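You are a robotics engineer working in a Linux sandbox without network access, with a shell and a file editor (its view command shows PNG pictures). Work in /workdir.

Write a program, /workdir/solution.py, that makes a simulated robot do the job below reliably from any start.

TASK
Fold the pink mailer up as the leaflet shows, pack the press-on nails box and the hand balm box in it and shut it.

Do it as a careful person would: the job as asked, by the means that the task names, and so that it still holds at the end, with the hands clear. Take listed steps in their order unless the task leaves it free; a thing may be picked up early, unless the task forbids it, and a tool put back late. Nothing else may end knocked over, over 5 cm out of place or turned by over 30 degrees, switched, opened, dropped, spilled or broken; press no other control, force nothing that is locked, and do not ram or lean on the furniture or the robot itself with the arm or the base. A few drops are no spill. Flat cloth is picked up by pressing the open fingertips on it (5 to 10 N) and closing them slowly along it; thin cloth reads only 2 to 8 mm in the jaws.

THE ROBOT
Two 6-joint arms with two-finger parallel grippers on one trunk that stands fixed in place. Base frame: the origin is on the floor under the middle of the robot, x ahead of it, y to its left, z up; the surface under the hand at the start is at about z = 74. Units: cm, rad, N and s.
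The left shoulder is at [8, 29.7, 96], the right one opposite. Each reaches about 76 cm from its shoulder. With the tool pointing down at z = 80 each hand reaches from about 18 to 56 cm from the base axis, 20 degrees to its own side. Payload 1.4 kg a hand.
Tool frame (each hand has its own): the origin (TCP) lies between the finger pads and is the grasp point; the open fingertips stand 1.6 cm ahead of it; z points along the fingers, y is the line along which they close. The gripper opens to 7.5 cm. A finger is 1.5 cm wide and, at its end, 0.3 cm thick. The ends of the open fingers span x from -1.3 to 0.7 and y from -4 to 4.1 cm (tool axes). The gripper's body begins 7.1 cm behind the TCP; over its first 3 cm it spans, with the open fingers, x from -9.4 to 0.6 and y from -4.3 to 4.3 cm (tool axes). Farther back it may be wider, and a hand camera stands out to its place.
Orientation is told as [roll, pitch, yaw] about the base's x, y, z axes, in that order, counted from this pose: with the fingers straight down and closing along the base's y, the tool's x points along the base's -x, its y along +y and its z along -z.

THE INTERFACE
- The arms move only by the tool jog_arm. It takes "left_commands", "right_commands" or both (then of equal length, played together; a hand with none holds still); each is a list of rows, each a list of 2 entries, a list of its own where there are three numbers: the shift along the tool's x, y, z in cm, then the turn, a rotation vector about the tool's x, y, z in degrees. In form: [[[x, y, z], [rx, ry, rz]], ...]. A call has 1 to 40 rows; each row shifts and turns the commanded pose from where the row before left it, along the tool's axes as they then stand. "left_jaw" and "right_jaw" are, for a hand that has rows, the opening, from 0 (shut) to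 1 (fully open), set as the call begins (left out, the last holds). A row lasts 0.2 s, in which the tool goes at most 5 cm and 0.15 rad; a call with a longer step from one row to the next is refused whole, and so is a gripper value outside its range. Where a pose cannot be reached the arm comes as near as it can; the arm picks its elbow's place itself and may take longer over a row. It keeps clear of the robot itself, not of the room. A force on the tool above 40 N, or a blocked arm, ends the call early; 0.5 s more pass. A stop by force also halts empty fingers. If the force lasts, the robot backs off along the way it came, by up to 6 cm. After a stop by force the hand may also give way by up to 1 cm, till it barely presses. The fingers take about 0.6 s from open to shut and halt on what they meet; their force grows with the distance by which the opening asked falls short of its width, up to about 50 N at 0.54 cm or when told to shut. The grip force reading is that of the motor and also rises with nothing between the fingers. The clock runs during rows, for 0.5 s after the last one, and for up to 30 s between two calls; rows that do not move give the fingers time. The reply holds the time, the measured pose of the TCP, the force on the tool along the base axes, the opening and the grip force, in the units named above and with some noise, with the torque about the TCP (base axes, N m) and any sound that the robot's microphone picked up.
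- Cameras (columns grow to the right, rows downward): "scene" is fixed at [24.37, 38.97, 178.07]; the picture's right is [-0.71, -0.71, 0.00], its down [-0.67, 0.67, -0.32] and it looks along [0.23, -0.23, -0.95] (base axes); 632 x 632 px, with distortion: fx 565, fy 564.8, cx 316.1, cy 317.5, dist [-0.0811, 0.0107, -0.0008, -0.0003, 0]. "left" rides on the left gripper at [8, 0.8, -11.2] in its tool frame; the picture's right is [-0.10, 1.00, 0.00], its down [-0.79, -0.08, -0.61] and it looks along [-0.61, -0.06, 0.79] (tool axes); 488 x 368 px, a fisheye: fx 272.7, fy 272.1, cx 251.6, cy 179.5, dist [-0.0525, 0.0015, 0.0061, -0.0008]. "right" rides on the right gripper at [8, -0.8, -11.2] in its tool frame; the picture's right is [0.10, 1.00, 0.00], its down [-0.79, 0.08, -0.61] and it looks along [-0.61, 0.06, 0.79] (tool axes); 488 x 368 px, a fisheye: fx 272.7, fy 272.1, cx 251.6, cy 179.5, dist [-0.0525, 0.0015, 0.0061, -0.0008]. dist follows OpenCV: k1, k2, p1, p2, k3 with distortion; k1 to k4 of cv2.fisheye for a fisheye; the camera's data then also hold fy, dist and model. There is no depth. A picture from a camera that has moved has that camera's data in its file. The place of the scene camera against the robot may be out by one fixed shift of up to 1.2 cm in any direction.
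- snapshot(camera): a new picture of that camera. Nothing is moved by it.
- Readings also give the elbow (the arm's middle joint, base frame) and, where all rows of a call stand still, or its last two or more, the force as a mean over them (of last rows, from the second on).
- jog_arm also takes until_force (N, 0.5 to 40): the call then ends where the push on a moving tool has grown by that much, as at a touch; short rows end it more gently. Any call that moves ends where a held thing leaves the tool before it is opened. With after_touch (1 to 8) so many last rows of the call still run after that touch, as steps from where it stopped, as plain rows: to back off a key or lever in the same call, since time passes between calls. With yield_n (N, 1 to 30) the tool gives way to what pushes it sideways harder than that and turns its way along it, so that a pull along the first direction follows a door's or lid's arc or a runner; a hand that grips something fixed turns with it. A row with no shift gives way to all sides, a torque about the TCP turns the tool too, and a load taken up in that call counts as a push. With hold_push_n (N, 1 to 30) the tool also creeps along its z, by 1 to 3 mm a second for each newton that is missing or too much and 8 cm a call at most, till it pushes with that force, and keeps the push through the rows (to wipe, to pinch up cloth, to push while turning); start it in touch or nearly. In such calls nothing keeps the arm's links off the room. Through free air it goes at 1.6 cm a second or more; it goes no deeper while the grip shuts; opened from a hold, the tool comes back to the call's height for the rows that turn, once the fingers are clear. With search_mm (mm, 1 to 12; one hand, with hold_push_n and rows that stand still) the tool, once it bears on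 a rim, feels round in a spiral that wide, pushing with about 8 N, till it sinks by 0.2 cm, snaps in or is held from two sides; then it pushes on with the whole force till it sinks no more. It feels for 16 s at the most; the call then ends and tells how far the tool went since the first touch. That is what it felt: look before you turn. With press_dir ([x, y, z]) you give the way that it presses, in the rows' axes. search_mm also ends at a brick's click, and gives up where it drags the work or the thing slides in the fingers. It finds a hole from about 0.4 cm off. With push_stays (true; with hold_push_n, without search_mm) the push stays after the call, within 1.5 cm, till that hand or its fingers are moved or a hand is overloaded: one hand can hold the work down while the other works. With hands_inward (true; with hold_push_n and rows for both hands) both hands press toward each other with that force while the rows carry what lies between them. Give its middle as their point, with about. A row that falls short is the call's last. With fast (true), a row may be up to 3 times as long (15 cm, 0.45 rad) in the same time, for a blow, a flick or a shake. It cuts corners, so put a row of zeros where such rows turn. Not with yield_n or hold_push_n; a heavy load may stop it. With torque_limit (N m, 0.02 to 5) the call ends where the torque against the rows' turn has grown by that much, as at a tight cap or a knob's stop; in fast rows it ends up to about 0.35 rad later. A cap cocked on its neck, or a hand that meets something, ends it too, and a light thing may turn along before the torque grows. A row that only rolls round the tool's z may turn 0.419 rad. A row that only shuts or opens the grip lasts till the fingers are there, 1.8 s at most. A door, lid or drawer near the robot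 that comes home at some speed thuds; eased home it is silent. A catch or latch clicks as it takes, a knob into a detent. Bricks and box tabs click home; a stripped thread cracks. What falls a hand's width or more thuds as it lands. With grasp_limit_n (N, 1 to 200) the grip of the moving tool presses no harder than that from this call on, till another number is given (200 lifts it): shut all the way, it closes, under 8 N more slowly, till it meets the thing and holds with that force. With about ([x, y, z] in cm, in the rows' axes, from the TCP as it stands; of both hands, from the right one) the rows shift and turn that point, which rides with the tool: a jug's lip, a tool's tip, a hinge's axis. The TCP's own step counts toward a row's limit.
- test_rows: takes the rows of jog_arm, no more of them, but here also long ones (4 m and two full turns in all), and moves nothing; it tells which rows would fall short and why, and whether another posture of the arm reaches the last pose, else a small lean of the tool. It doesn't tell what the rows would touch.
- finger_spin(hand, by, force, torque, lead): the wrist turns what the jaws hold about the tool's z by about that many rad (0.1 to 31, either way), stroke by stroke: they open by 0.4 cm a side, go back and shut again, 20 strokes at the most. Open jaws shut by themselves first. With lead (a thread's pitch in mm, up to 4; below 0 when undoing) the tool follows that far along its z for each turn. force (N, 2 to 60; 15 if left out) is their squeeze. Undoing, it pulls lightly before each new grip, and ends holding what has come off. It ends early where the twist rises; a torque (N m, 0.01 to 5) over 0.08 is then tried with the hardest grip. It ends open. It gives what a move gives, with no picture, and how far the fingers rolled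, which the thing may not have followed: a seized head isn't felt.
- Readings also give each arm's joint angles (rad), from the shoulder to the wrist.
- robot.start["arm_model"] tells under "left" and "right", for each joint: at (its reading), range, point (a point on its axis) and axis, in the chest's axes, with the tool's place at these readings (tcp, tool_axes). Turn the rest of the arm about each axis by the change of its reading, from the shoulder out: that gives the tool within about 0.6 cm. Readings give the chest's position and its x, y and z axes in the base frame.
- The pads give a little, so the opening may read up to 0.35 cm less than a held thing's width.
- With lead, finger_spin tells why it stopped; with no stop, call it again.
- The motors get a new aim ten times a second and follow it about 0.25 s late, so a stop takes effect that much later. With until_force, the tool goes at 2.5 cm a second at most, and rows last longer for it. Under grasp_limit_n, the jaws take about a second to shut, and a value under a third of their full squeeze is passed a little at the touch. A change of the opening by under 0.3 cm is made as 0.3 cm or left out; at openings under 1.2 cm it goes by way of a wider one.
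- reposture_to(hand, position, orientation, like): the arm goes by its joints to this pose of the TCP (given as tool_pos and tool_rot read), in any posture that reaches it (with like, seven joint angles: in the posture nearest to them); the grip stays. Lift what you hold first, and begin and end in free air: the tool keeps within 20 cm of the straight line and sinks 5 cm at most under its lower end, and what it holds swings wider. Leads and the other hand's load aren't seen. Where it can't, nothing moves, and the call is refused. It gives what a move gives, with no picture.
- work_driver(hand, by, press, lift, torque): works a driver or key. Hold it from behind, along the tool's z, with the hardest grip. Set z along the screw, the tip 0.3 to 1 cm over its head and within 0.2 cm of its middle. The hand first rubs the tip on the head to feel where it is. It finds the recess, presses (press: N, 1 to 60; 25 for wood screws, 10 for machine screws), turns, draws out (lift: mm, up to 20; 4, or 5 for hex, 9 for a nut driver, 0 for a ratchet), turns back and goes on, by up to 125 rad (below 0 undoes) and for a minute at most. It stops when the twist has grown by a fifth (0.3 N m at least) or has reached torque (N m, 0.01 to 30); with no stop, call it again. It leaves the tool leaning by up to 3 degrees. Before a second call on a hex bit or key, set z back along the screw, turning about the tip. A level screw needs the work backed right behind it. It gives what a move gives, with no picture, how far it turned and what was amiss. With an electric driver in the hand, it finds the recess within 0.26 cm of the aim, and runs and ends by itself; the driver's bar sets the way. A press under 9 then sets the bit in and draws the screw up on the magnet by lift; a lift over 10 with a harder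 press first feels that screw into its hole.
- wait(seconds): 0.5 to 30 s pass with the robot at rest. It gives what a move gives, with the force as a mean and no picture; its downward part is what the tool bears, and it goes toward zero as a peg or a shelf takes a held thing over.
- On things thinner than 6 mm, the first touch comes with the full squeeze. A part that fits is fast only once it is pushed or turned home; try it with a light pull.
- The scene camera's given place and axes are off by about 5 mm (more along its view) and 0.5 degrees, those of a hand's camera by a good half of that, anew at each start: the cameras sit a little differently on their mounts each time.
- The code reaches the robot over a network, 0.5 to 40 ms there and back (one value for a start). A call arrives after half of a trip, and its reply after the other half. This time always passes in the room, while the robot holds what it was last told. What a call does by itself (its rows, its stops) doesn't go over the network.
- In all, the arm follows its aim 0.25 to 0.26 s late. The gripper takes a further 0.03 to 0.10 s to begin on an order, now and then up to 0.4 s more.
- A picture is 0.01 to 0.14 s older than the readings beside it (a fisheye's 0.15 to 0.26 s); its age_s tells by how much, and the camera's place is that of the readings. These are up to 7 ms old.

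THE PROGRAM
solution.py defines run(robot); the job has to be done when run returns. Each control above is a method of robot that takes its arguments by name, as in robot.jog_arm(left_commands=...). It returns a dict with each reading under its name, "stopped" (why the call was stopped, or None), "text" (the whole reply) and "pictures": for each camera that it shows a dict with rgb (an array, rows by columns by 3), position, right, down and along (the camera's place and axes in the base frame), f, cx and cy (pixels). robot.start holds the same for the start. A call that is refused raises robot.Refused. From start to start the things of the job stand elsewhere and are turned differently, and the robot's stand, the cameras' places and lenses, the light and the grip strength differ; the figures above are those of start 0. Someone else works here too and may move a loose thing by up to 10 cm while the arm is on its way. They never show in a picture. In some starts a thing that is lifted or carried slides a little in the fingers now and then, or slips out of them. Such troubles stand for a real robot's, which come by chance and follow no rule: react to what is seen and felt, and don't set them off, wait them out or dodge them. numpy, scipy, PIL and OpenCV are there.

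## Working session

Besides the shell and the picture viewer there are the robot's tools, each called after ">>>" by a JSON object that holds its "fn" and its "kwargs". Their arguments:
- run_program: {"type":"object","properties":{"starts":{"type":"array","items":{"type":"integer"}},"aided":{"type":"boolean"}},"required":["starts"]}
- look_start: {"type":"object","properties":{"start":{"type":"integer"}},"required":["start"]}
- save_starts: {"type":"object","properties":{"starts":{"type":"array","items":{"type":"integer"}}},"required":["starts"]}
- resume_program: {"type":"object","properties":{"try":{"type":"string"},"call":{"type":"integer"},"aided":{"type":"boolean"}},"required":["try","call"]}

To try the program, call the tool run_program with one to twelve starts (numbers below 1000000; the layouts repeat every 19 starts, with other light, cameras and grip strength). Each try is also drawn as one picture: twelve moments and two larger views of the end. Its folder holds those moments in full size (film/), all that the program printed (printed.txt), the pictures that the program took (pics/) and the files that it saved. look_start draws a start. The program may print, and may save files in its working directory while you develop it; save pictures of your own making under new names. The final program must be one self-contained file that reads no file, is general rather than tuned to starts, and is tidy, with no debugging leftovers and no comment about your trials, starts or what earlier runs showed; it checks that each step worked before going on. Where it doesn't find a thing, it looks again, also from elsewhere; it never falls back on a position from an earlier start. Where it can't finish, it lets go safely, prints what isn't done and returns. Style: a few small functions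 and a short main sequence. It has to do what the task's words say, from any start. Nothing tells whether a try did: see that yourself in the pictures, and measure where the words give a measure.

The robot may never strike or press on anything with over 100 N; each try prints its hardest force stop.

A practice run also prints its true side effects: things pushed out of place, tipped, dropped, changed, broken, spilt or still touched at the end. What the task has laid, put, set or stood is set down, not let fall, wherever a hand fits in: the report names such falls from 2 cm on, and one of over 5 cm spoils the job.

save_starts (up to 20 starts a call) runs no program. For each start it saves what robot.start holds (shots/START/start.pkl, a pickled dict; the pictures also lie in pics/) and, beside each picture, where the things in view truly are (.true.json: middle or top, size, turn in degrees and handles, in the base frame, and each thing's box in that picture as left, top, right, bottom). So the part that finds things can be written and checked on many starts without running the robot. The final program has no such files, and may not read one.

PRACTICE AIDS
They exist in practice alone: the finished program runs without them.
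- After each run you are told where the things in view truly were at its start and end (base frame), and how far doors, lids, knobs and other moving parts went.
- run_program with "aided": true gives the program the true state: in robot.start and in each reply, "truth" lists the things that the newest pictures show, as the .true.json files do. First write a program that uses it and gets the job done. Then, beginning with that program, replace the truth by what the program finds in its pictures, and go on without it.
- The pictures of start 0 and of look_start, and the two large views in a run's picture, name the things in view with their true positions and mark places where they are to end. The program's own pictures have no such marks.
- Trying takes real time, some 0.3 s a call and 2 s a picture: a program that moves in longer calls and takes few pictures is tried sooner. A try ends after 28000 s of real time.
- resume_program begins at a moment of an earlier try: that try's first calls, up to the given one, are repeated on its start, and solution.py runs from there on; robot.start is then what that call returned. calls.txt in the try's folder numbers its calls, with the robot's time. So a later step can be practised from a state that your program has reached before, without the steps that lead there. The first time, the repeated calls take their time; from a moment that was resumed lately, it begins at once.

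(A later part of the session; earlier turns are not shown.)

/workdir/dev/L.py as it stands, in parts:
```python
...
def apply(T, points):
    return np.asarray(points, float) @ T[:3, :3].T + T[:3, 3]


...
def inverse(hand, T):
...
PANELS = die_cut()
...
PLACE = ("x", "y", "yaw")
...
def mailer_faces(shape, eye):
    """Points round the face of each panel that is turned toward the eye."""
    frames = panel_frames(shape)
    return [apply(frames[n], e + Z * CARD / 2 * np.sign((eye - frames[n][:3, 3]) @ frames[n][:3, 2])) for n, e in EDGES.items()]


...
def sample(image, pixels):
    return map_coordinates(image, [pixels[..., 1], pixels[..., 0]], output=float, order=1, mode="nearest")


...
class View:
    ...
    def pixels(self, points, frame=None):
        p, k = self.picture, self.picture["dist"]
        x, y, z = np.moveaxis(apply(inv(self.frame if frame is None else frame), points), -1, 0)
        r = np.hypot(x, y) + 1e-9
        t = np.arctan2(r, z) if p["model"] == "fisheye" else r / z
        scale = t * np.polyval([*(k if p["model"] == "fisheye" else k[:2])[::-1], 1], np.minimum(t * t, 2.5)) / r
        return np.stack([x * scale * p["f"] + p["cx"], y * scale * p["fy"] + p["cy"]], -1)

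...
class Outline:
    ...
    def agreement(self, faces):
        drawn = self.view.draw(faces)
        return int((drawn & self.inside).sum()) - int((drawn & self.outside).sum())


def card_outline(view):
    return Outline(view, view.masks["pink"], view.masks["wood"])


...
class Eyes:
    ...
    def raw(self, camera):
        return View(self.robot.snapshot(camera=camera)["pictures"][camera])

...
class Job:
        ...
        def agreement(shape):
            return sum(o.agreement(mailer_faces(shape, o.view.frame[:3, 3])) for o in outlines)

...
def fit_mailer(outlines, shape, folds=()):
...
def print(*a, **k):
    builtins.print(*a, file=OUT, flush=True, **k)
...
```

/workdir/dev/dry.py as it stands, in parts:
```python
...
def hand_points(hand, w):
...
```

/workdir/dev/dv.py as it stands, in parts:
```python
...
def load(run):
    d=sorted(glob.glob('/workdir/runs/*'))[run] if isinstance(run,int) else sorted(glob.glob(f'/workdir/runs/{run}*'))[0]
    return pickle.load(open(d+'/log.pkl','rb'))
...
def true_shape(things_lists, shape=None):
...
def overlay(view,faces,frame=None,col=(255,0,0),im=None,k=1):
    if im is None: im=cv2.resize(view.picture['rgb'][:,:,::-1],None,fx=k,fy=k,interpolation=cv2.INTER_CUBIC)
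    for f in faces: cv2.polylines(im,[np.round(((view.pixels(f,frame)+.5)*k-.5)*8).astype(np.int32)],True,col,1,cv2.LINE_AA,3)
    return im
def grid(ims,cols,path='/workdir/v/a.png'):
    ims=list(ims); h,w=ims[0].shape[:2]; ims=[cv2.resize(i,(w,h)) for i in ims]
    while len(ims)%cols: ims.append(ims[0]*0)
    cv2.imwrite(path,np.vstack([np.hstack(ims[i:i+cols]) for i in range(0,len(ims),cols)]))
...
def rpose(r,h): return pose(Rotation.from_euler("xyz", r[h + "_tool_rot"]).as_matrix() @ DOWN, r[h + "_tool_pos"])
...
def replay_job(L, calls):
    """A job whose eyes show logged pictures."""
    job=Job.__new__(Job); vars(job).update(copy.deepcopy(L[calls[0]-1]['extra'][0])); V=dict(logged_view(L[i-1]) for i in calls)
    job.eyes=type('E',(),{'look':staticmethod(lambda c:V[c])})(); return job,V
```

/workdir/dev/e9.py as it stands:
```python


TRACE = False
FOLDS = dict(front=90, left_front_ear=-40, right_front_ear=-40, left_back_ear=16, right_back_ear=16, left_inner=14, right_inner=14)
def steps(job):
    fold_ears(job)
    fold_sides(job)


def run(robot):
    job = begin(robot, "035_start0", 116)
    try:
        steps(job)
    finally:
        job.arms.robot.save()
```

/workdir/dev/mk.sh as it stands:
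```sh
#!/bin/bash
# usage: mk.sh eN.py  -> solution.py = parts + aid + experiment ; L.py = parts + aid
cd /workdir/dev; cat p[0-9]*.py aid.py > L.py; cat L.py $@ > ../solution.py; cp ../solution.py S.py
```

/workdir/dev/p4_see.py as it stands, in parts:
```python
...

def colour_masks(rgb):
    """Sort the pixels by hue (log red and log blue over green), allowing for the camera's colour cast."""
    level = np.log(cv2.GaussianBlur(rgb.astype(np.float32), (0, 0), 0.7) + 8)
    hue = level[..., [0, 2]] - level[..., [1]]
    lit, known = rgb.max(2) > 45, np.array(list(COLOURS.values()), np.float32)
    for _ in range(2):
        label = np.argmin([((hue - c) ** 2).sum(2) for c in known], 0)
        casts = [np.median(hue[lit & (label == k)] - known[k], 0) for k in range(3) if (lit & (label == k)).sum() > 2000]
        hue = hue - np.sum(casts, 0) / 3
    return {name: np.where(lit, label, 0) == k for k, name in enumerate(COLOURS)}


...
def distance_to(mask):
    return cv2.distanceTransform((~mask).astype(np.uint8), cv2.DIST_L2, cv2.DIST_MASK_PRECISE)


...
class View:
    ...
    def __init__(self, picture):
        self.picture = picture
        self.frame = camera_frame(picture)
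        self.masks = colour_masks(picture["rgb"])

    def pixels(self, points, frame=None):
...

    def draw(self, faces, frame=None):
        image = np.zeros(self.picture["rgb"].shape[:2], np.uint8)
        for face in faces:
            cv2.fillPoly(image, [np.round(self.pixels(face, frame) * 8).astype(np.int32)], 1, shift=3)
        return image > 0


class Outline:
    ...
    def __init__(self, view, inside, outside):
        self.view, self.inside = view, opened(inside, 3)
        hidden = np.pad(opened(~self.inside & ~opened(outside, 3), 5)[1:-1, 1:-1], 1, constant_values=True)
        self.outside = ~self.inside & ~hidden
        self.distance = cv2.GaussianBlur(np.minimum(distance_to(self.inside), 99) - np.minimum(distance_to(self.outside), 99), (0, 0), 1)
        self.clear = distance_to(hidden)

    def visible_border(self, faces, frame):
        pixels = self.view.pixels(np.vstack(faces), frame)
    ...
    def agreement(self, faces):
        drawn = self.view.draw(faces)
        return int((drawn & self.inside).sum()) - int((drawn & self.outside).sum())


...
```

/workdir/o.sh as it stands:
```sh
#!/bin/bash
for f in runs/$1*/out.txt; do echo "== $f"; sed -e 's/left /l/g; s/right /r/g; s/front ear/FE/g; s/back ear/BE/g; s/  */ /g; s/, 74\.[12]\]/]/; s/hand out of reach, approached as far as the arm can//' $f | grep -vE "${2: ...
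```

```bash
cd /workdir && ./o.sh 036 '^ \.' 250 | sed -e 's/| est.*x=/| x=/; s/| - .*//'
```

```text
== runs/036_start0/out.txt
!! call 117 None [('l', "row 4 (row 4: the arm would meet the robot's body; short by 1.1 cm and 0.017 rad)")]
 119 l goal [28.3 24. 79.1] err [-0.23 0.11 -0.31] dq [ 0.1 0.4 0.5 -0.7 0.4 0.3] F [5.0, 3.4, -2.1] w 4.5
## 120 t=144.7 round ([38.1, 17.4], -93.0, 0) F=91 Rt=1 Ri=13 Li=18 RF=-39 LF=-30 RB=15 LB=19 
 122 l goal [28.4 23.2 79.1] err [-0.49 -0.04 -0.33] dq [ 0.4 0.4 0.5 -0.3 0.2 0.4] F [1.6, 0.9, -1.3] w 0.0
## 124 t=149.9 in ([38.1, 17.4], -93.0, 0) F=91 Rt=1 Ri=13 Li=18 RF=-39 LF=-30 RB=15 LB=19 
0.9021447721179625
@@ 131 t=155.4 ear | x=37.3 y=17.3 yaw=-93.1 | true ([38.1, 17.5], -93.0, 0) F=91 Rt=1 Ri=13 Li=18 RF=-39 LF=-30 RB=15 LB=19
 134 r goal [31.4 10.1 79.1] err [-0.33 -0.73 -0.58] dq [-0.1 0.9 -1. 2.9 0.3 -0.4] F [-2.0, -6.0, 1.8] w 4.48
## 135 t=162.9 round ([38.2, 17.7], -92.0, 0) F=90 Rt=1 Ri=13 Li=18 RF=135 LF=-30 RB=15 LB=19 
 137 r goal [31.5 10.9 79.1] err [-0.21 -0.91 -0.49] dq [-0.2 0.5 -0.5 2.6 0.6 -0.4] F [-3.4, -7.2, 0.3] w 0.5
## 139 t=168.2 in ([38.1, 17.7], -92.0, 0) F=90 Rt=1 Ri=13 Li=18 RF=172 LF=-30 RB=15 LB=19 
0.8834688346883469
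@@ 146 t=174.1 ear | x=37.3 y=17.4 yaw=-92.4 | true ([38.0, 17.6], -92.0, 0) F=90 Rt=1 Ri=13 Li=18 RF=100 LF=-30 RB=15 LB=19
0.9196891191709845
@@ 165 t=198.6 BE | x=37.3 y=17.6 yaw=-92.6 | true ([38.0, 17.6], -92.0, 0) F=90 Rt=1 Ri=13 Li=18 RF=100 LF=-30 RB=15 LB=101
0.9311688311688312
@@ 184 t=223.2 BE | x=37.3 y=17.6 yaw=-92.6 | true ([38.0, 17.6], -92.0, 0) F=90 Rt=1 Ri=13 Li=18 RF=100 LF=-30 RB=101 LB=101
 189 l goal [47. 26.1 77.6] err [-0.48 -0.14 -0.8 ] dq [ 0.3 1. 0.4 -0.2 0.1 0.2] F [2.3, 0.0, 1.0] w 0.2
## 190 t=232.8 gripped ([38.0, 17.7], -92.0, 0) F=90 Rt=1 Ri=13 RF=98 RB=101 LB=90 
 191 l goal [42.6 26.3 79.1] err [-0.36 0.38 -0.75] dq [-0.3 1.2 0. 0.1 0.7 1.2] F [4.3, 1.7, -4.3] w 0.2
## 192 t=238.2 first ([37.5, 18.0], -89.0, 0) F=90 B=55 Rt=1 Li=18 RF=98 LF=-30 RB=100 LB=88 
 195 l goal [44.8 26.2 78.9] err [-0.11 0.3 -0.57] dq [-0.4 0.8 0.1 -0.3 0.3 1.1] F [-4.5, 0.2, 0.6] w 0.22
## 196 t=243.3 again ([37.6, 17.9], -90.0, 0) F=90 B=25 Rt=1 Li=18 RF=98 RB=100 LB=90 
 198 l goal [37. 26.8 75.6] err [ 3.73 -0.25 2.61] dq [ 0.1 -0.6 -1.3 -7.2 1.2 0.9] F [3.9, 0.7, 5.6] w 0.2
## 200 t=246.7 up ([37.5, 18.0], -90.0, 0) F=90 B=75 Rt=1 Li=18 RF=98 LF=-30 RB=103 LB=88 
@@ 200 t=246.7 raised | x=37.3 y=17.6 yaw=-92.6 | true ([37.5, 18.0], -90.0, 0) F=90 B=75 Rt=1 Li=18 RF=98 LF=-30 RB=103 LB=88
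0.6223277909738717
@@ 204 t=249.9 side | x=36.9 y=17.7 yaw=-89.8 | true ([37.5, 17.9], -90.0, 0) F=90 B=75 Rt=1 Ri=13 Li=18 LF=-30 LB=88
## 214 t=265.0 flap ([37.4, 18.0], -90.0, 0) F=90 B=75 Ro=36 Rt=2 Ri=14 Li=18 LF=-30 LB=89 
@@ 214 t=265.0 flap | x=36.9 y=17.7 yaw=-89.8 | true ([37.4, 18.0], -90.0, 0) F=90 B=75 Ro=36 Rt=2 Ri=14 Li=18 LF=-30 LB=89
 216 r goal [37.4 5.4 85.5] err [ 0.15 -0.04 -0.11] dq [-0.1 0.5 -0.6 0.4 0.2 -0.6] F [-3.4, -7.0, -0.4] w 6.0
## 217 t=269.4 upr([37.4, 18.0], -90.0, 0) B=75 Ro=80 Rt=7 Ri=22 Li=18 RF=97 RB=100 LB=89 
 218 r goal [37.3 7.9 85.9] err [ 0.01 -0.42 -0.47] dq [-0.1 0.7 -0.4 0.9 0.4 -0.9] F [-2.8, -6.6, -0.8] w 6.0
## 219 t=270.2 100 ([37.3, 18.0], -90.0, 0) B=75 Ro=91 Rt=8 Ri=23 Li=18 RF=97 RB=100 LB=89 
 220 r goal [37.1 9.1 84.9] err [ 0.18 -0.64 -0.04] dq [-0.2 -0.1 0.3 0.4 0.9 -1.1] F [-4.2, -8.5, 1.5] w 5.98
## 221 t=271.0 120 ([37.3, 18.0], -90.0, 0) B=75 Ro=91 Rt=15 Ri=33 Li=18 RF=97 RB=100 LB=89 
 222 r goal [36.9 9.7 83.5] err [ 0.37 -0.38 0.41] dq [-0.3 -0.2 -0.6 0.9 0.9 -1.2] F [-2.0, -5.3, 1.2] w 5.98
## 223 t=271.8 140 ([37.3, 18.0], -90.0, 0) B=75 Ro=91 Rt=30 Ri=38 Li=18 RF=98 RB=100 LB=89 
 224 r goal [36.7 9.9 81.8] err [ 0.43 -0.03 0.62] dq [-0.1 -0.3 -0.7 0.5 0.9 -0.7] F [-3.1, -7.2, 2.4] w 6.0
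## 225 t=272.6 160 ([37.3, 18.0], -90.0, 0) B=75 Ro=91 Rt=52 Ri=38 Li=18 RF=98 RB=100 LB=89 
 226 r goal [36.7 9.8 80.1] err [0.56 0.63 1.3 ] dq [ 0.1 -0.8 -1. -0.2 0.8 -0.6] F [-3.0, -7.1, 4.3] w 5.58
## 227 t=273.4 180 ([37.3, 18.0], -90.0, 0) B=75 Ro=91 Rt=58 Ri=47 Li=18 RF=101 RB=100 LB=89 
 228 r goal [36.7 9.7 78.7] err [0.73 1.55 1.32] dq [ 0.3 -0.7 -0.8 -2.6 0.2 -0.4] F [0.8, 1.0, 4.3] w 5.28
## 229 t=274.7 200 ([37.3, 18.0], -90.0, 0) F=90 B=75 Ro=90 Rt=53 Ri=64 RF=100 RB=96 LB=89 
 230 r goal [36.8 9.4 77.7] err [0.73 1.54 1.44] dq [ 0.3 -0.5 -1.6 -1.5 0.5 -0. ] F [-0.6, 0.4, 4.3] w 4.6
## 231 t=275.5 220 ([37.3, 18.0], -90.0, 0) F=90 B=75 Ro=91 Rt=50 Ri=78 RF=100 RB=95 LB=89 
!! call 232 stopped in row 1 (rhand): the held thing lthe tool; the commanded pose is now the measured one []
 232 r goal [37.7 10.5 79.1] err [0. 0. 0.] dq [0. 0. 0. 0. 0. 0.] F [0.2, -0.4, 1.6] w 3.36
## 233 t=276.9 240 ([37.4, 18.1], -90.0, 0) F=90 B=75 Ro=91 Rt=42 Ri=100 RF=100 RB=93 LB=89 
 234 r goal [37.4 8.7 77.1] err [0.6 1.09 1.83] dq [ 0.4 -1.3 -1.3 -0.1 1.2 0.2] F [-1.9, 1.9, 9.4] w 1.88
## 236 t=278.3 pinched ([37.6, 18.2], -90.0, 0) B=76 Ro=90 Rt=42 Ri=117 Li=18 RF=93 RB=90 LB=89 
@@ 236 t=278.3 rolled | x=36.9 y=17.7 yaw=-89.8 | true ([37.6, 18.2], -90.0, 0) B=76 Ro=90 Rt=42 Ri=117 Li=18 RF=93 RB=90 LB=89
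0.32904884318766064
@@ 240 t=282.1 side | x=37.5 y=18.6 yaw=-84.2 | true ([37.1, 19.8, 74.7], -88.0, 4) F=90 B=78 Ro=90 Rt=53 Lt=-1 Ri=124 Li=18 RF=90 LF=-30 RB=90
## 250 t=297.3 flap ([37.5, 19.5, 74.8], -89.0, 4) F=90 B=81 Ro=90 Lo=32 Rt=58 Lt=-1 Ri=122 Li=16 RF=90 LF=-39 RB=90 
@@ 250 t=297.3 flap | x=37.5 y=18.6 yaw=-84.2 | true ([37.5, 19.5, 74.8], -89.0, 4) F=90 B=81 Ro=90 Lo=32 Rt=58 Lt=-1 Ri=122 Li=16 
 252 l goal [36.8 30.9 85.5] err [-0.07 0.51 0.01] dq [-0.3 -0. -0.1 0.3 1.1 -0.3] F [-2.3, 2.5, -3.7] w 5.96
## 253 t=301.7 upr([37.4, 19.4, 74.7], -88.0, 3) B=81 Ro=90 Lo=80 Rt=58 Lt=5 Ri=121 Li=26 RF=90 RB=90 LB=87 
 254 l goal [36.8 29. 85.4] err [-0.02 0.88 0.06] dq [-0.5 -0. -0.3 0.6 1.8 -0.8] F [-2.4, 2.8, 0.4] w 5.96
## 255 t=302.4 100 ([37.4, 19.3, 74.7], -88.0, 3) B=81 Ro=90 Lo=86 Rt=58 Lt=8 Ri=121 Li=31 RF=90 RB=90 LB=89 
 256 l goal [36.7 27.6 84.6] err [0.59 0.42 0.33] dq [-0.2 0.2 -0.5 -0.7 1.2 -0.2] F [-4.9, 3.1, 2.3] w 5.96
## 257 t=303.3 120 ([37.4, 19.3, 74.7], -88.0, 3) B=81 Ro=90 Lo=90 Rt=58 Lt=14 Ri=121 Li=44 RF=90 RB=90 LB=90 
 258 l goal [36.5 26.7 83.4] err [0.84 0.5 0.56] dq [-0.5 -0. -0.6 -1. 1.1 -0.3] F [-1.5, 2.9, 3.6] w 5.96
## 259 t=304.1 140 ([37.4, 19.3, 74.6], -88.0, 3) B=81 Ro=90 Lo=90 Rt=58 Lt=26 Ri=121 Li=50 RF=90 RB=90 LB=90 
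 260 l goal [36.3 26.2 82. ] err [0.89 0.21 0.57] dq [-0.2 -0.1 -0.4 -1.5 0.8 -0. ] F [0.8, 2.8, 4.3] w 5.96
## 261 t=304.9 160 ([37.4, 19.3, 74.6], -88.0, 3) Ro=90 Lo=90 Rt=58 Lt=44 Ri=121 Li=51 RF=90 LF=-69 RB=90 LB=90 
 262 l goal [36.1 26. 80.4] err [ 0.71 -0.24 0.41] dq [ 0.1 -0. -0.4 -1.2 -0.2 -0.1] F [1.3, 1.0, 3.8] w 5.56
## 263 t=306.2 180 ([37.4, 19.3, 74.6], -88.0, 3) Ro=90 Lo=87 Rt=58 Lt=64 Ri=121 Li=51 RF=90 LF=-63 RB=90 LB=90 
 264 l goal [36.2 26.1 79.1] err [ 0.68 -0.2 0.43] dq [ 0.1 -0.2 -0.5 -0.8 0. -0.1] F [0.8, -0.1, 5.1] w 5.26
## 265 t=307.6 200 ([37.5, 19.2, 74.6], -88.0, 3) F=90 Ro=90 Lo=86 Rt=58 Lt=68 Ri=121 Li=60 RF=90 LF=-62 RB=90 LB=89 
 266 l goal [36.3 26.4 78. ] err [ 0.56 -0.3 0.3 ] dq [ 0.3 0. -0.4 -0.8 -0.1 -0. ] F [-0.2, -1.8, 3.5] w 4.58
## 267 t=308.9 220 ([37.5, 19.1, 74.5], -88.0, 2) F=90 Ro=90 Lo=88 Rt=58 Lt=72 Ri=121 Li=68 RF=90 LF=-66 RB=90 LB=89 
 268 l goal [36.6 26.9 77.3] err [ 0.23 -0.3 0.13] dq [ 0.1 -0. -0.3 -0. -0.7 -0. ] F [-0.4, -1.6, 3.1] w 3.32
## 269 t=310.2 240 ([37.5, 19.0, 74.5], -88.0, 2) F=90 Ro=90 Lo=88 Rt=59 Lt=72 Ri=121 Li=83 RF=90 LF=-68 RB=90 LB=89 
 270 l goal [37.1 27.6 77.1] err [-0.28 -0.16 -0.14] dq [ 0.3 0. 0.2 0.2 -0.5 -1.5] F [-1.3, -1.1, 3.7] w 0.86
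## 272 t=311.6 pinched ([37.6, 18.6, 74.3], -88.0, 1) B=82 Ro=90 Lo=90 Rt=58 Lt=70 Ri=121 Li=111 RF=90 LF=-72 RB=90 LB=90 
@@ 272 t=311.6 rolled | x=37.5 y=18.6 yaw=-84.2 | true ([37.6, 18.6, 74.3], -88.0, 1) B=82 Ro=90 Lo=90 Rt=58 Lt=70 Ri=121
```

View /workdir/runs/036_start0/film.png

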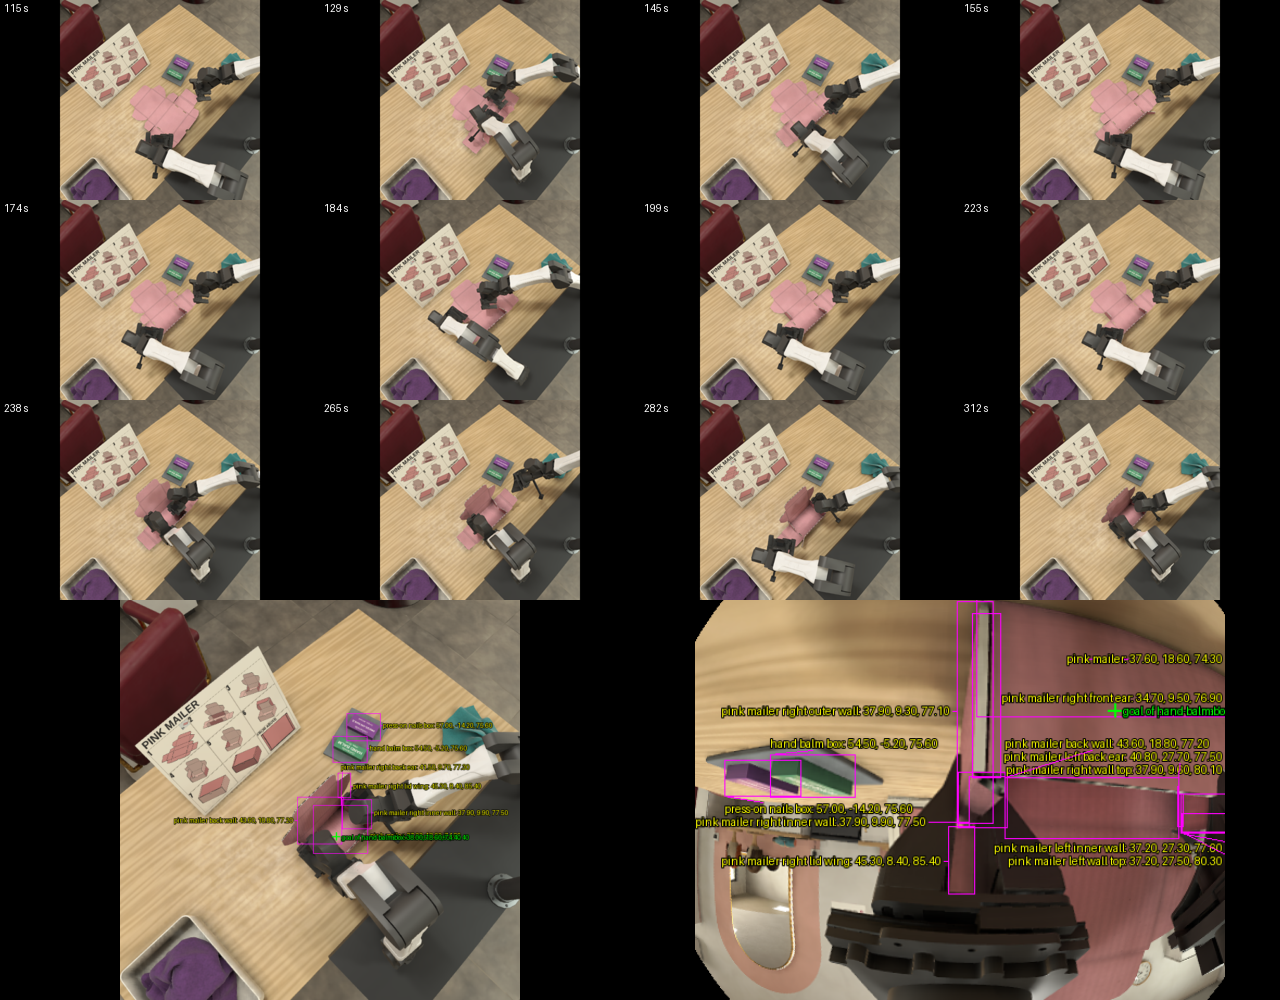

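```bash
cd /workdir/dev
cat > t.py <<'E'
from dv import *
from dry import hand_points
import re
L=load('036')
print([ (i+1,l) for i,e in enumerate(L) for l in e['r'].get('text','').split('\n') if re.search('click|sound|hear|thud',l)])
for run in sorted(glob.glob('/workdir/runs/0[23]*/log.pkl')):
    L=pickle.load(open(run,'rb'))
    for i,e in enumerate(L):
        for k,v in e['r'].items():
            if 'reach' in k and 'body' in str(v) and 'pictures' in L[min(i+9,len(L)-1)]['r'] or 'reach' in k and 'body' in str(v) and '036' in run:
                h=k.split()[0]; T=rpose(e['r'],h); P,tag=hand_points(h,e['r'][h+'_gripper_width']); P=apply(T,P)
                d=np.maximum(P[:,0]-15,P[:,2]-84.5); j=d.argmin()
                print(run[14:25],i+1,h,v[-32:],'tcp',T[:3,3].round(1),'cam',apply(T,(8,0,-11.2)).round(1),'q',inverse(h,T).round(0),round(d[j],1),tag[j])
E
python3 t.py
```

```text
[]
021_start10 20 right ; short by 1.0 cm and 0.105 rad) tcp [24.4 20.5 80.8] cam [21.1  9.7 88.6] q [ 74.  59.  57.  43. 100. -13.] 2.8 fing
021_start10 22 right ; short by 0.7 cm and 0.017 rad) tcp [23.5 21.2 77.8] cam [21.2 10.2 85.8] q [ 75.  62.  58.  39.  99. -18.] 1.5 fing
021_start10 28 right dy; short by 1.4 cm and 0.0 rad) tcp [23.3 16.  77.7] cam [21.2  5.1 85.9] q [ 74.  50.  81.  28.  99. -20.] 1.2 fing
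024_start8/ 49 right ; short by 1.4 cm and 0.017 rad) tcp [23.5  7.4 78.1] cam [22.1 -5.2 83.4] q [ 69.  28. 126. -10.  94. -29.] 1.3 body
024_start8/ 51 right y; short by 4.1 cm and 0.07 rad) tcp [23.5  7.4 78.1] cam [22.1 -5.2 83.4] q [ 69.  28. 126. -10.  94. -29.] 1.3 body
027_start10 75 left ; short by 2.2 cm and 0.017 rad) tcp [23.2 29.5 82.9] cam [21.4 41.1 90.2] q [ -6. -24. 159.  36.  67. -94.] 2.6 fing
027_start8/ 69 left ; short by 2.8 cm and 0.017 rad) tcp [23.  16.7 83.8] cam [21.1 28.6 90.3] q [ 39. -22. 159.  17.  79. -50.] 2.5 fing
027_start8/ 71 left dy; short by 1.5 cm and 0.0 rad) tcp [22.9 16.7 78.4] cam [21.  28.6 85. ] q [ 39.  -7. 166.  -5.  80. -50.] 1.2 fing
031_start0/ 55 left ; short by 0.3 cm and 0.017 rad) tcp [25.4 19.2 75.8] cam [25.9 29.  85.4] q [ 33.  13. 149.  11.  82. -62.] 2.7 fing
031_start0/ 57 left ; short by 3.1 cm and 0.105 rad) tcp [25.6 19.2 75.8] cam [26.  29.  85.5] q [ 33.  13. 149.  10.  83. -62.] 3.2 fing
031_start0/ 64 left ; short by 3.1 cm and 0.017 rad) tcp [23.1 20.4 82.7] cam [23.2 33.  88.4] q [ 18. -18. 158.  26.  63. -74.] 1.5 fing
031_start0/ 66 left ; short by 2.2 cm and 0.017 rad) tcp [23.  20.4 82.5] cam [23.1 33.  88.2] q [ 18. -18. 158.  25.  63. -74.] 1.4 fing
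031_start0/ 75 right dy; short by 1.7 cm and 0.0 rad) tcp [23.2  9.8 77.3] cam [23.7 -3.1 82.2] q [ 63.  34. 115.   1.  75. -25.] 3.4 fing
031_start0/ 87 left dy; short by 3.6 cm and 0.0 rad) tcp [23.4 24.3 79.2] cam [24.  37.  84.5] q [  2.  -3. 157.  24.  58. -92.] 3.1 fing
034_start0/ 133 right dy; short by 1.0 cm and 0.0 rad) tcp [22.6  2.9 83.3] cam [15.3 -7.6 88.4] q [ 64.  13. 129.   5.  95.   8.] 2.4 cam
034_start0/ 135 right ; short by 1.6 cm and 0.017 rad) tcp [22.4  2.5 82. ] cam [15.1 -7.9 87.3] q [ 64.  15. 131.   3.  95.   8.] 1.3 cam
034_start0/ 139 right y; short by 2.5 cm and 0.14 rad) tcp [22.4  2.5 82. ] cam [15.1 -7.9 87.3] q [ 64.  15. 131.   3.  95.   8.] 1.2 cam
036_start0/ 117 left ; short by 1.1 cm and 0.017 rad) tcp [23.6 24.4 82.7] cam [18.3 36.  87.7] q [  4. -25. 162.  22.  63. -59.] 2.4 fing
```

```bash
cd /workdir/dev && cat > t.py <<'E'
from dv import *
def sets(run):
    L=load(run); out=[]; i=0
    while i<len(L):
        j=i
        while j<len(L) and L[j]['name']=='snapshot' and 'pictures' in L[j]['r'] and 'track' in L[j]['tag']+'track'*(L[j]['tag'].count('>')>0): j+=1
        cams=[list(e['r']['pictures'])[0] for e in L[i:j]]
        if j-i>=2 and 'scene' in cams and len(set(cams))==len(cams): out.append(list(range(i+1,j+1)))
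        i=max(j,i+1)
    return L,out
if __name__=='__main__':
  for run in ('035','036','032_start0','030'):
    L,S=sets(run)
    for calls in S:
        job,V=replay_job(L,calls); true=true_shape([L[i-1]['r']['truth'] for i in calls])
        O=[card_outline(v) for v in V.values()]
        sh=dict(true,**{k:job.shape[k] for k in PLACE}); sh,_=fit_mailer(O,sh)
        res=[]
        for f in PANELS:
            if abs(true[f])<25 or 'rim' in f or 'inner' in f: continue
            A=np.arange(-60,150,4)
            def sc(a,o):
                px=o.view.pixels(np.vstack(mailer_faces({**sh,f:a},o.view.frame[:3,3])))
                return (np.exp(-(sample(o.distance,px)/3)**2)*(sample(o.clear,px)>3)).sum()
            E=np.array([[sc(a,o) for a in A] for o in O]); G=np.array([[o.agreement(mailer_faces({**sh,f:a},o.view.frame[:3,3])) for a in A] for o in O])
            e=E.sum(0); m=e+G.sum(0)/300; far=abs(A-true[f])>14
            res.append(f"{''.join(w[0] for w in f.split())} {true[f]:.0f}: e{A[e.argmax()]}({e[~far].max()-e[far].max():.0f}) m{A[m.argmax()]}({m[~far].max()-m[far].max():.0f})")
        if res: print(run,calls[0],' | '.join(res))
E
time python3 t.py
```

```text
035 114 f 91: e92(89) m92(98) | lfe -39: e-40(22) m-40(26) | rfe -39: e-40(22) m-40(26)
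035 126 f 90: e92(77) m92(84) | lfe 80: e4(-10) m4(-10) | rfe -39: e-36(23) m-36(28)
035 138 f 89: e92(52) m92(56) | lfe 80: e4(-12) m4(-12) | rfe 69: e0(-34) m0(-34)
036 129 f 91: e92(74) m92(79) | lfe -30: e-28(2) m-28(1) | rfe -39: e-36(24) m-36(30)
036 144 f 90: e92(61) m92(64) | lfe -30: e-28(10) m-28(11) | rfe 100: e0(-26) m0(-26)
036 163 f 90: e92(65) m92(67) | lfe -30: e-32(17) m-32(19) | lbe 101: e84(-3) m84(-3) | rfe 100: e0(-27) m0(-27)
036 182 f 90: e92(76) m92(78) | lfe -30: e-32(17) m-32(19) | lbe 101: e84(-4) m84(-3) | rfe 100: e-4(-28) m-4(-28) | rbe 101: e108(6) m108(12)
036 203 f 90: e80(3) m80(5) | b 75: e-44(-5) m76(29) | lfe -30: e-4(-5) m-4(-5) | lbe 88: e-36(-10) m-36(-9)
036 239 f 90: e88(37) m88(40) | b 78: e-40(-41) m-40(-8) | lfe -30: e-4(-7) m-4(-5) | ro 90: e108(-1) m108(-1) | rfe 90: e144(-7) m144(-7) | rbe 90: e124(-7) m124(-7)
032_start0 96 f 66: e64(94) m64(101)
032_start0 108 f 50: e52(63) m52(87)
032_start0 120 f 67: e68(89) m68(97)
032_start0 131 f 67: e68(80) m68(88) | lbe 100: e84(-6) m84(-6)
032_start0 142 f 66: e68(84) m68(93) | lbe 100: e84(-6) m84(-6) | rbe 94: e92(2) m92(9)
030 104 lbe 100: e64(-9) m64(-8) | rbe 99: e96(3) m96(8)
real	0m18.676s
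user	0m19.047s
sys	0m0.371s
```

```bash
cd /workdir/dev && cat > t2.py <<'E'
from t import *
L,S=sets('036'); ims=[]
for calls in (S[3],S[4]):
    job,V=replay_job(L,calls); true=true_shape([L[i-1]['r']['truth'] for i in calls])
    O=[card_outline(v) for v in V.values()]
    sh=dict(true,**{k:job.shape[k] for k in PLACE}); sh,_=fit_mailer(O,sh)
    for (c,v),o in zip(V.items(),O):
        if c=='scene': continue
        ims.append(overlay(v,mailer_faces(sh,v.frame[:3,3])))
        g=np.log(cv2.GaussianBlur(v.picture['rgb'].astype(np.float32),(0,0),1)+20)
        e=np.hypot(cv2.Sobel(g,-1,1,0),cv2.Sobel(g,-1,0,1)).max(2)
        ims.append(np.dstack([(o.clear<1)*120,np.clip(e*400,0,255),o.inside*100]).astype(np.uint8))
grid(ims[::2]+ims[1::2],3)
E
python3 t2.py
```

```text
(no output)
```

View /workdir/v/a.png

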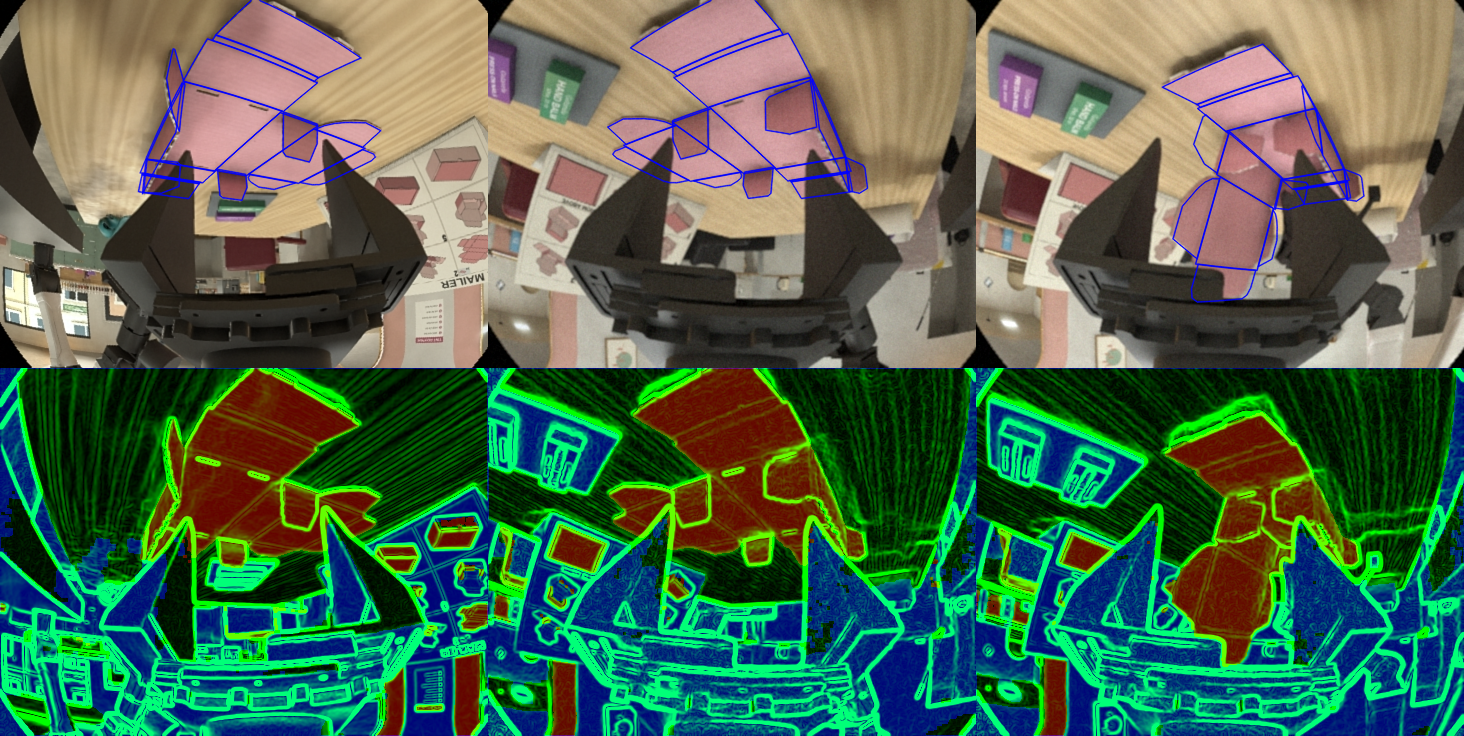

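```bash
cd /workdir/dev && python3 - <<'E'
p=open('p4_see.py').read()
p=p.replace('''        self.clear = distance_to(hidden)
''','''        self.clear = distance_to(hidden)
        self.contrast = np.clip(view.gradient - 0.15, 0, 0.5) * (self.distance < 3)
''')
p=p.replace('''        drawn = self.view.draw(faces)
        return int((drawn & self.inside).sum()) - int((drawn & self.outside).sum())
''','''        """How well faces cover the colour and their edges the contrasts in it."""
        drawn, edges = self.view.draw(faces), self.view.draw(faces, line=3)
        return self.contrast[edges].sum() + (self.inside[drawn].sum() - self.outside[drawn].sum()) / 30
''')
p=p.replace('''    def draw(self, faces, frame=None):''','''    def draw(self, faces, frame=None, line=cv2.FILLED):''')
p=p.replace('''cv2.fillPoly(image, [np.round(self.pixels(face, frame) * 8).astype(np.int32)], 1, shift=3)''','''cv2.drawContours(image, [np.round(self.pixels(face, frame)).astype(np.int32)], 0, 1, line)''')
p=p.replace('''def colour_masks(rgb):''','''def colour_masks(rgb, level):''').replace('''    level = np.log(cv2.GaussianBlur(rgb.astype(np.float32), (0, 0), 0.7) + 8)
''','')
p=p.replace('''        self.masks = colour_masks(picture["rgb"])
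''','''        level = np.log(cv2.GaussianBlur(picture["rgb"].astype(np.float32), (0, 0), 0.8) + 8)
        self.masks = colour_masks(picture["rgb"], level)
        self.masks["wood"] &= level[..., 0] > np.percentile(level[..., 0], 85) - 0.7
        self.gradient = np.hypot(cv2.Sobel(level[..., 1], -1, 1, 0), cv2.Sobel(level[..., 1], -1, 0, 1))
''')
open('p4_see.py','w').write(p)
p=open('t.py').read()
a=p.index("            def sc("); b=p.index("        if res:")
p=p[:a]+'''            m=np.array([sum(o.agreement(mailer_faces({**sh,f:a},o.view.frame[:3,3])) for o in O) for a in A]); far=abs(A-true[f])>14
            res.append(f"{''.join(w[0] for w in f.split())} {true[f]:.0f}:{A[m.argmax()]}({m[~far].max()-m[far].max():.0f})")
'''+p[b:]
open('t.py','w').write(p)
E
./mk.sh e9.py; time python3 t.py
```

```text
035 114 f 91:92(564) | lfe -39:-40(176) | rfe -39:-40(241)
035 126 f 90:92(438) | lfe 80:76(104) | rfe -39:-36(266)
035 138 f 89:92(239) | lfe 80:76(99) | rfe 69:68(89)
036 129 f 91:92(535) | lfe -30:-28(16) | rfe -39:-36(281)
036 144 f 90:92(308) | lfe -30:-32(83) | rfe 100:96(132)
036 163 f 90:92(413) | lfe -30:-32(129) | lbe 101:104(185) | rfe 100:100(142)
036 182 f 90:92(420) | lfe -30:-32(143) | lbe 101:104(189) | rfe 100:100(136) | rbe 101:100(125)
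036 203 f 90:108(-18) | b 75:76(611) | lfe -30:56(-2) | lbe 88:136(-18)
036 239 f 90:96(50) | b 78:76(632) | lfe -30:-32(72) | ro 90:132(-114) | rfe 90:140(-87) | rbe 90:144(-42)
032_start0 96 f 66:64(708)
032_start0 108 f 50:48(418)
032_start0 120 f 67:64(569)
032_start0 131 f 67:68(527) | lbe 100:104(139)
032_start0 142 f 66:64(607) | lbe 100:104(157) | rbe 94:92(142)
030 104 lbe 100:100(190) | rbe 99:100(162)
real	0m21.417s
user	0m21.817s
sys	0m0.336s
```

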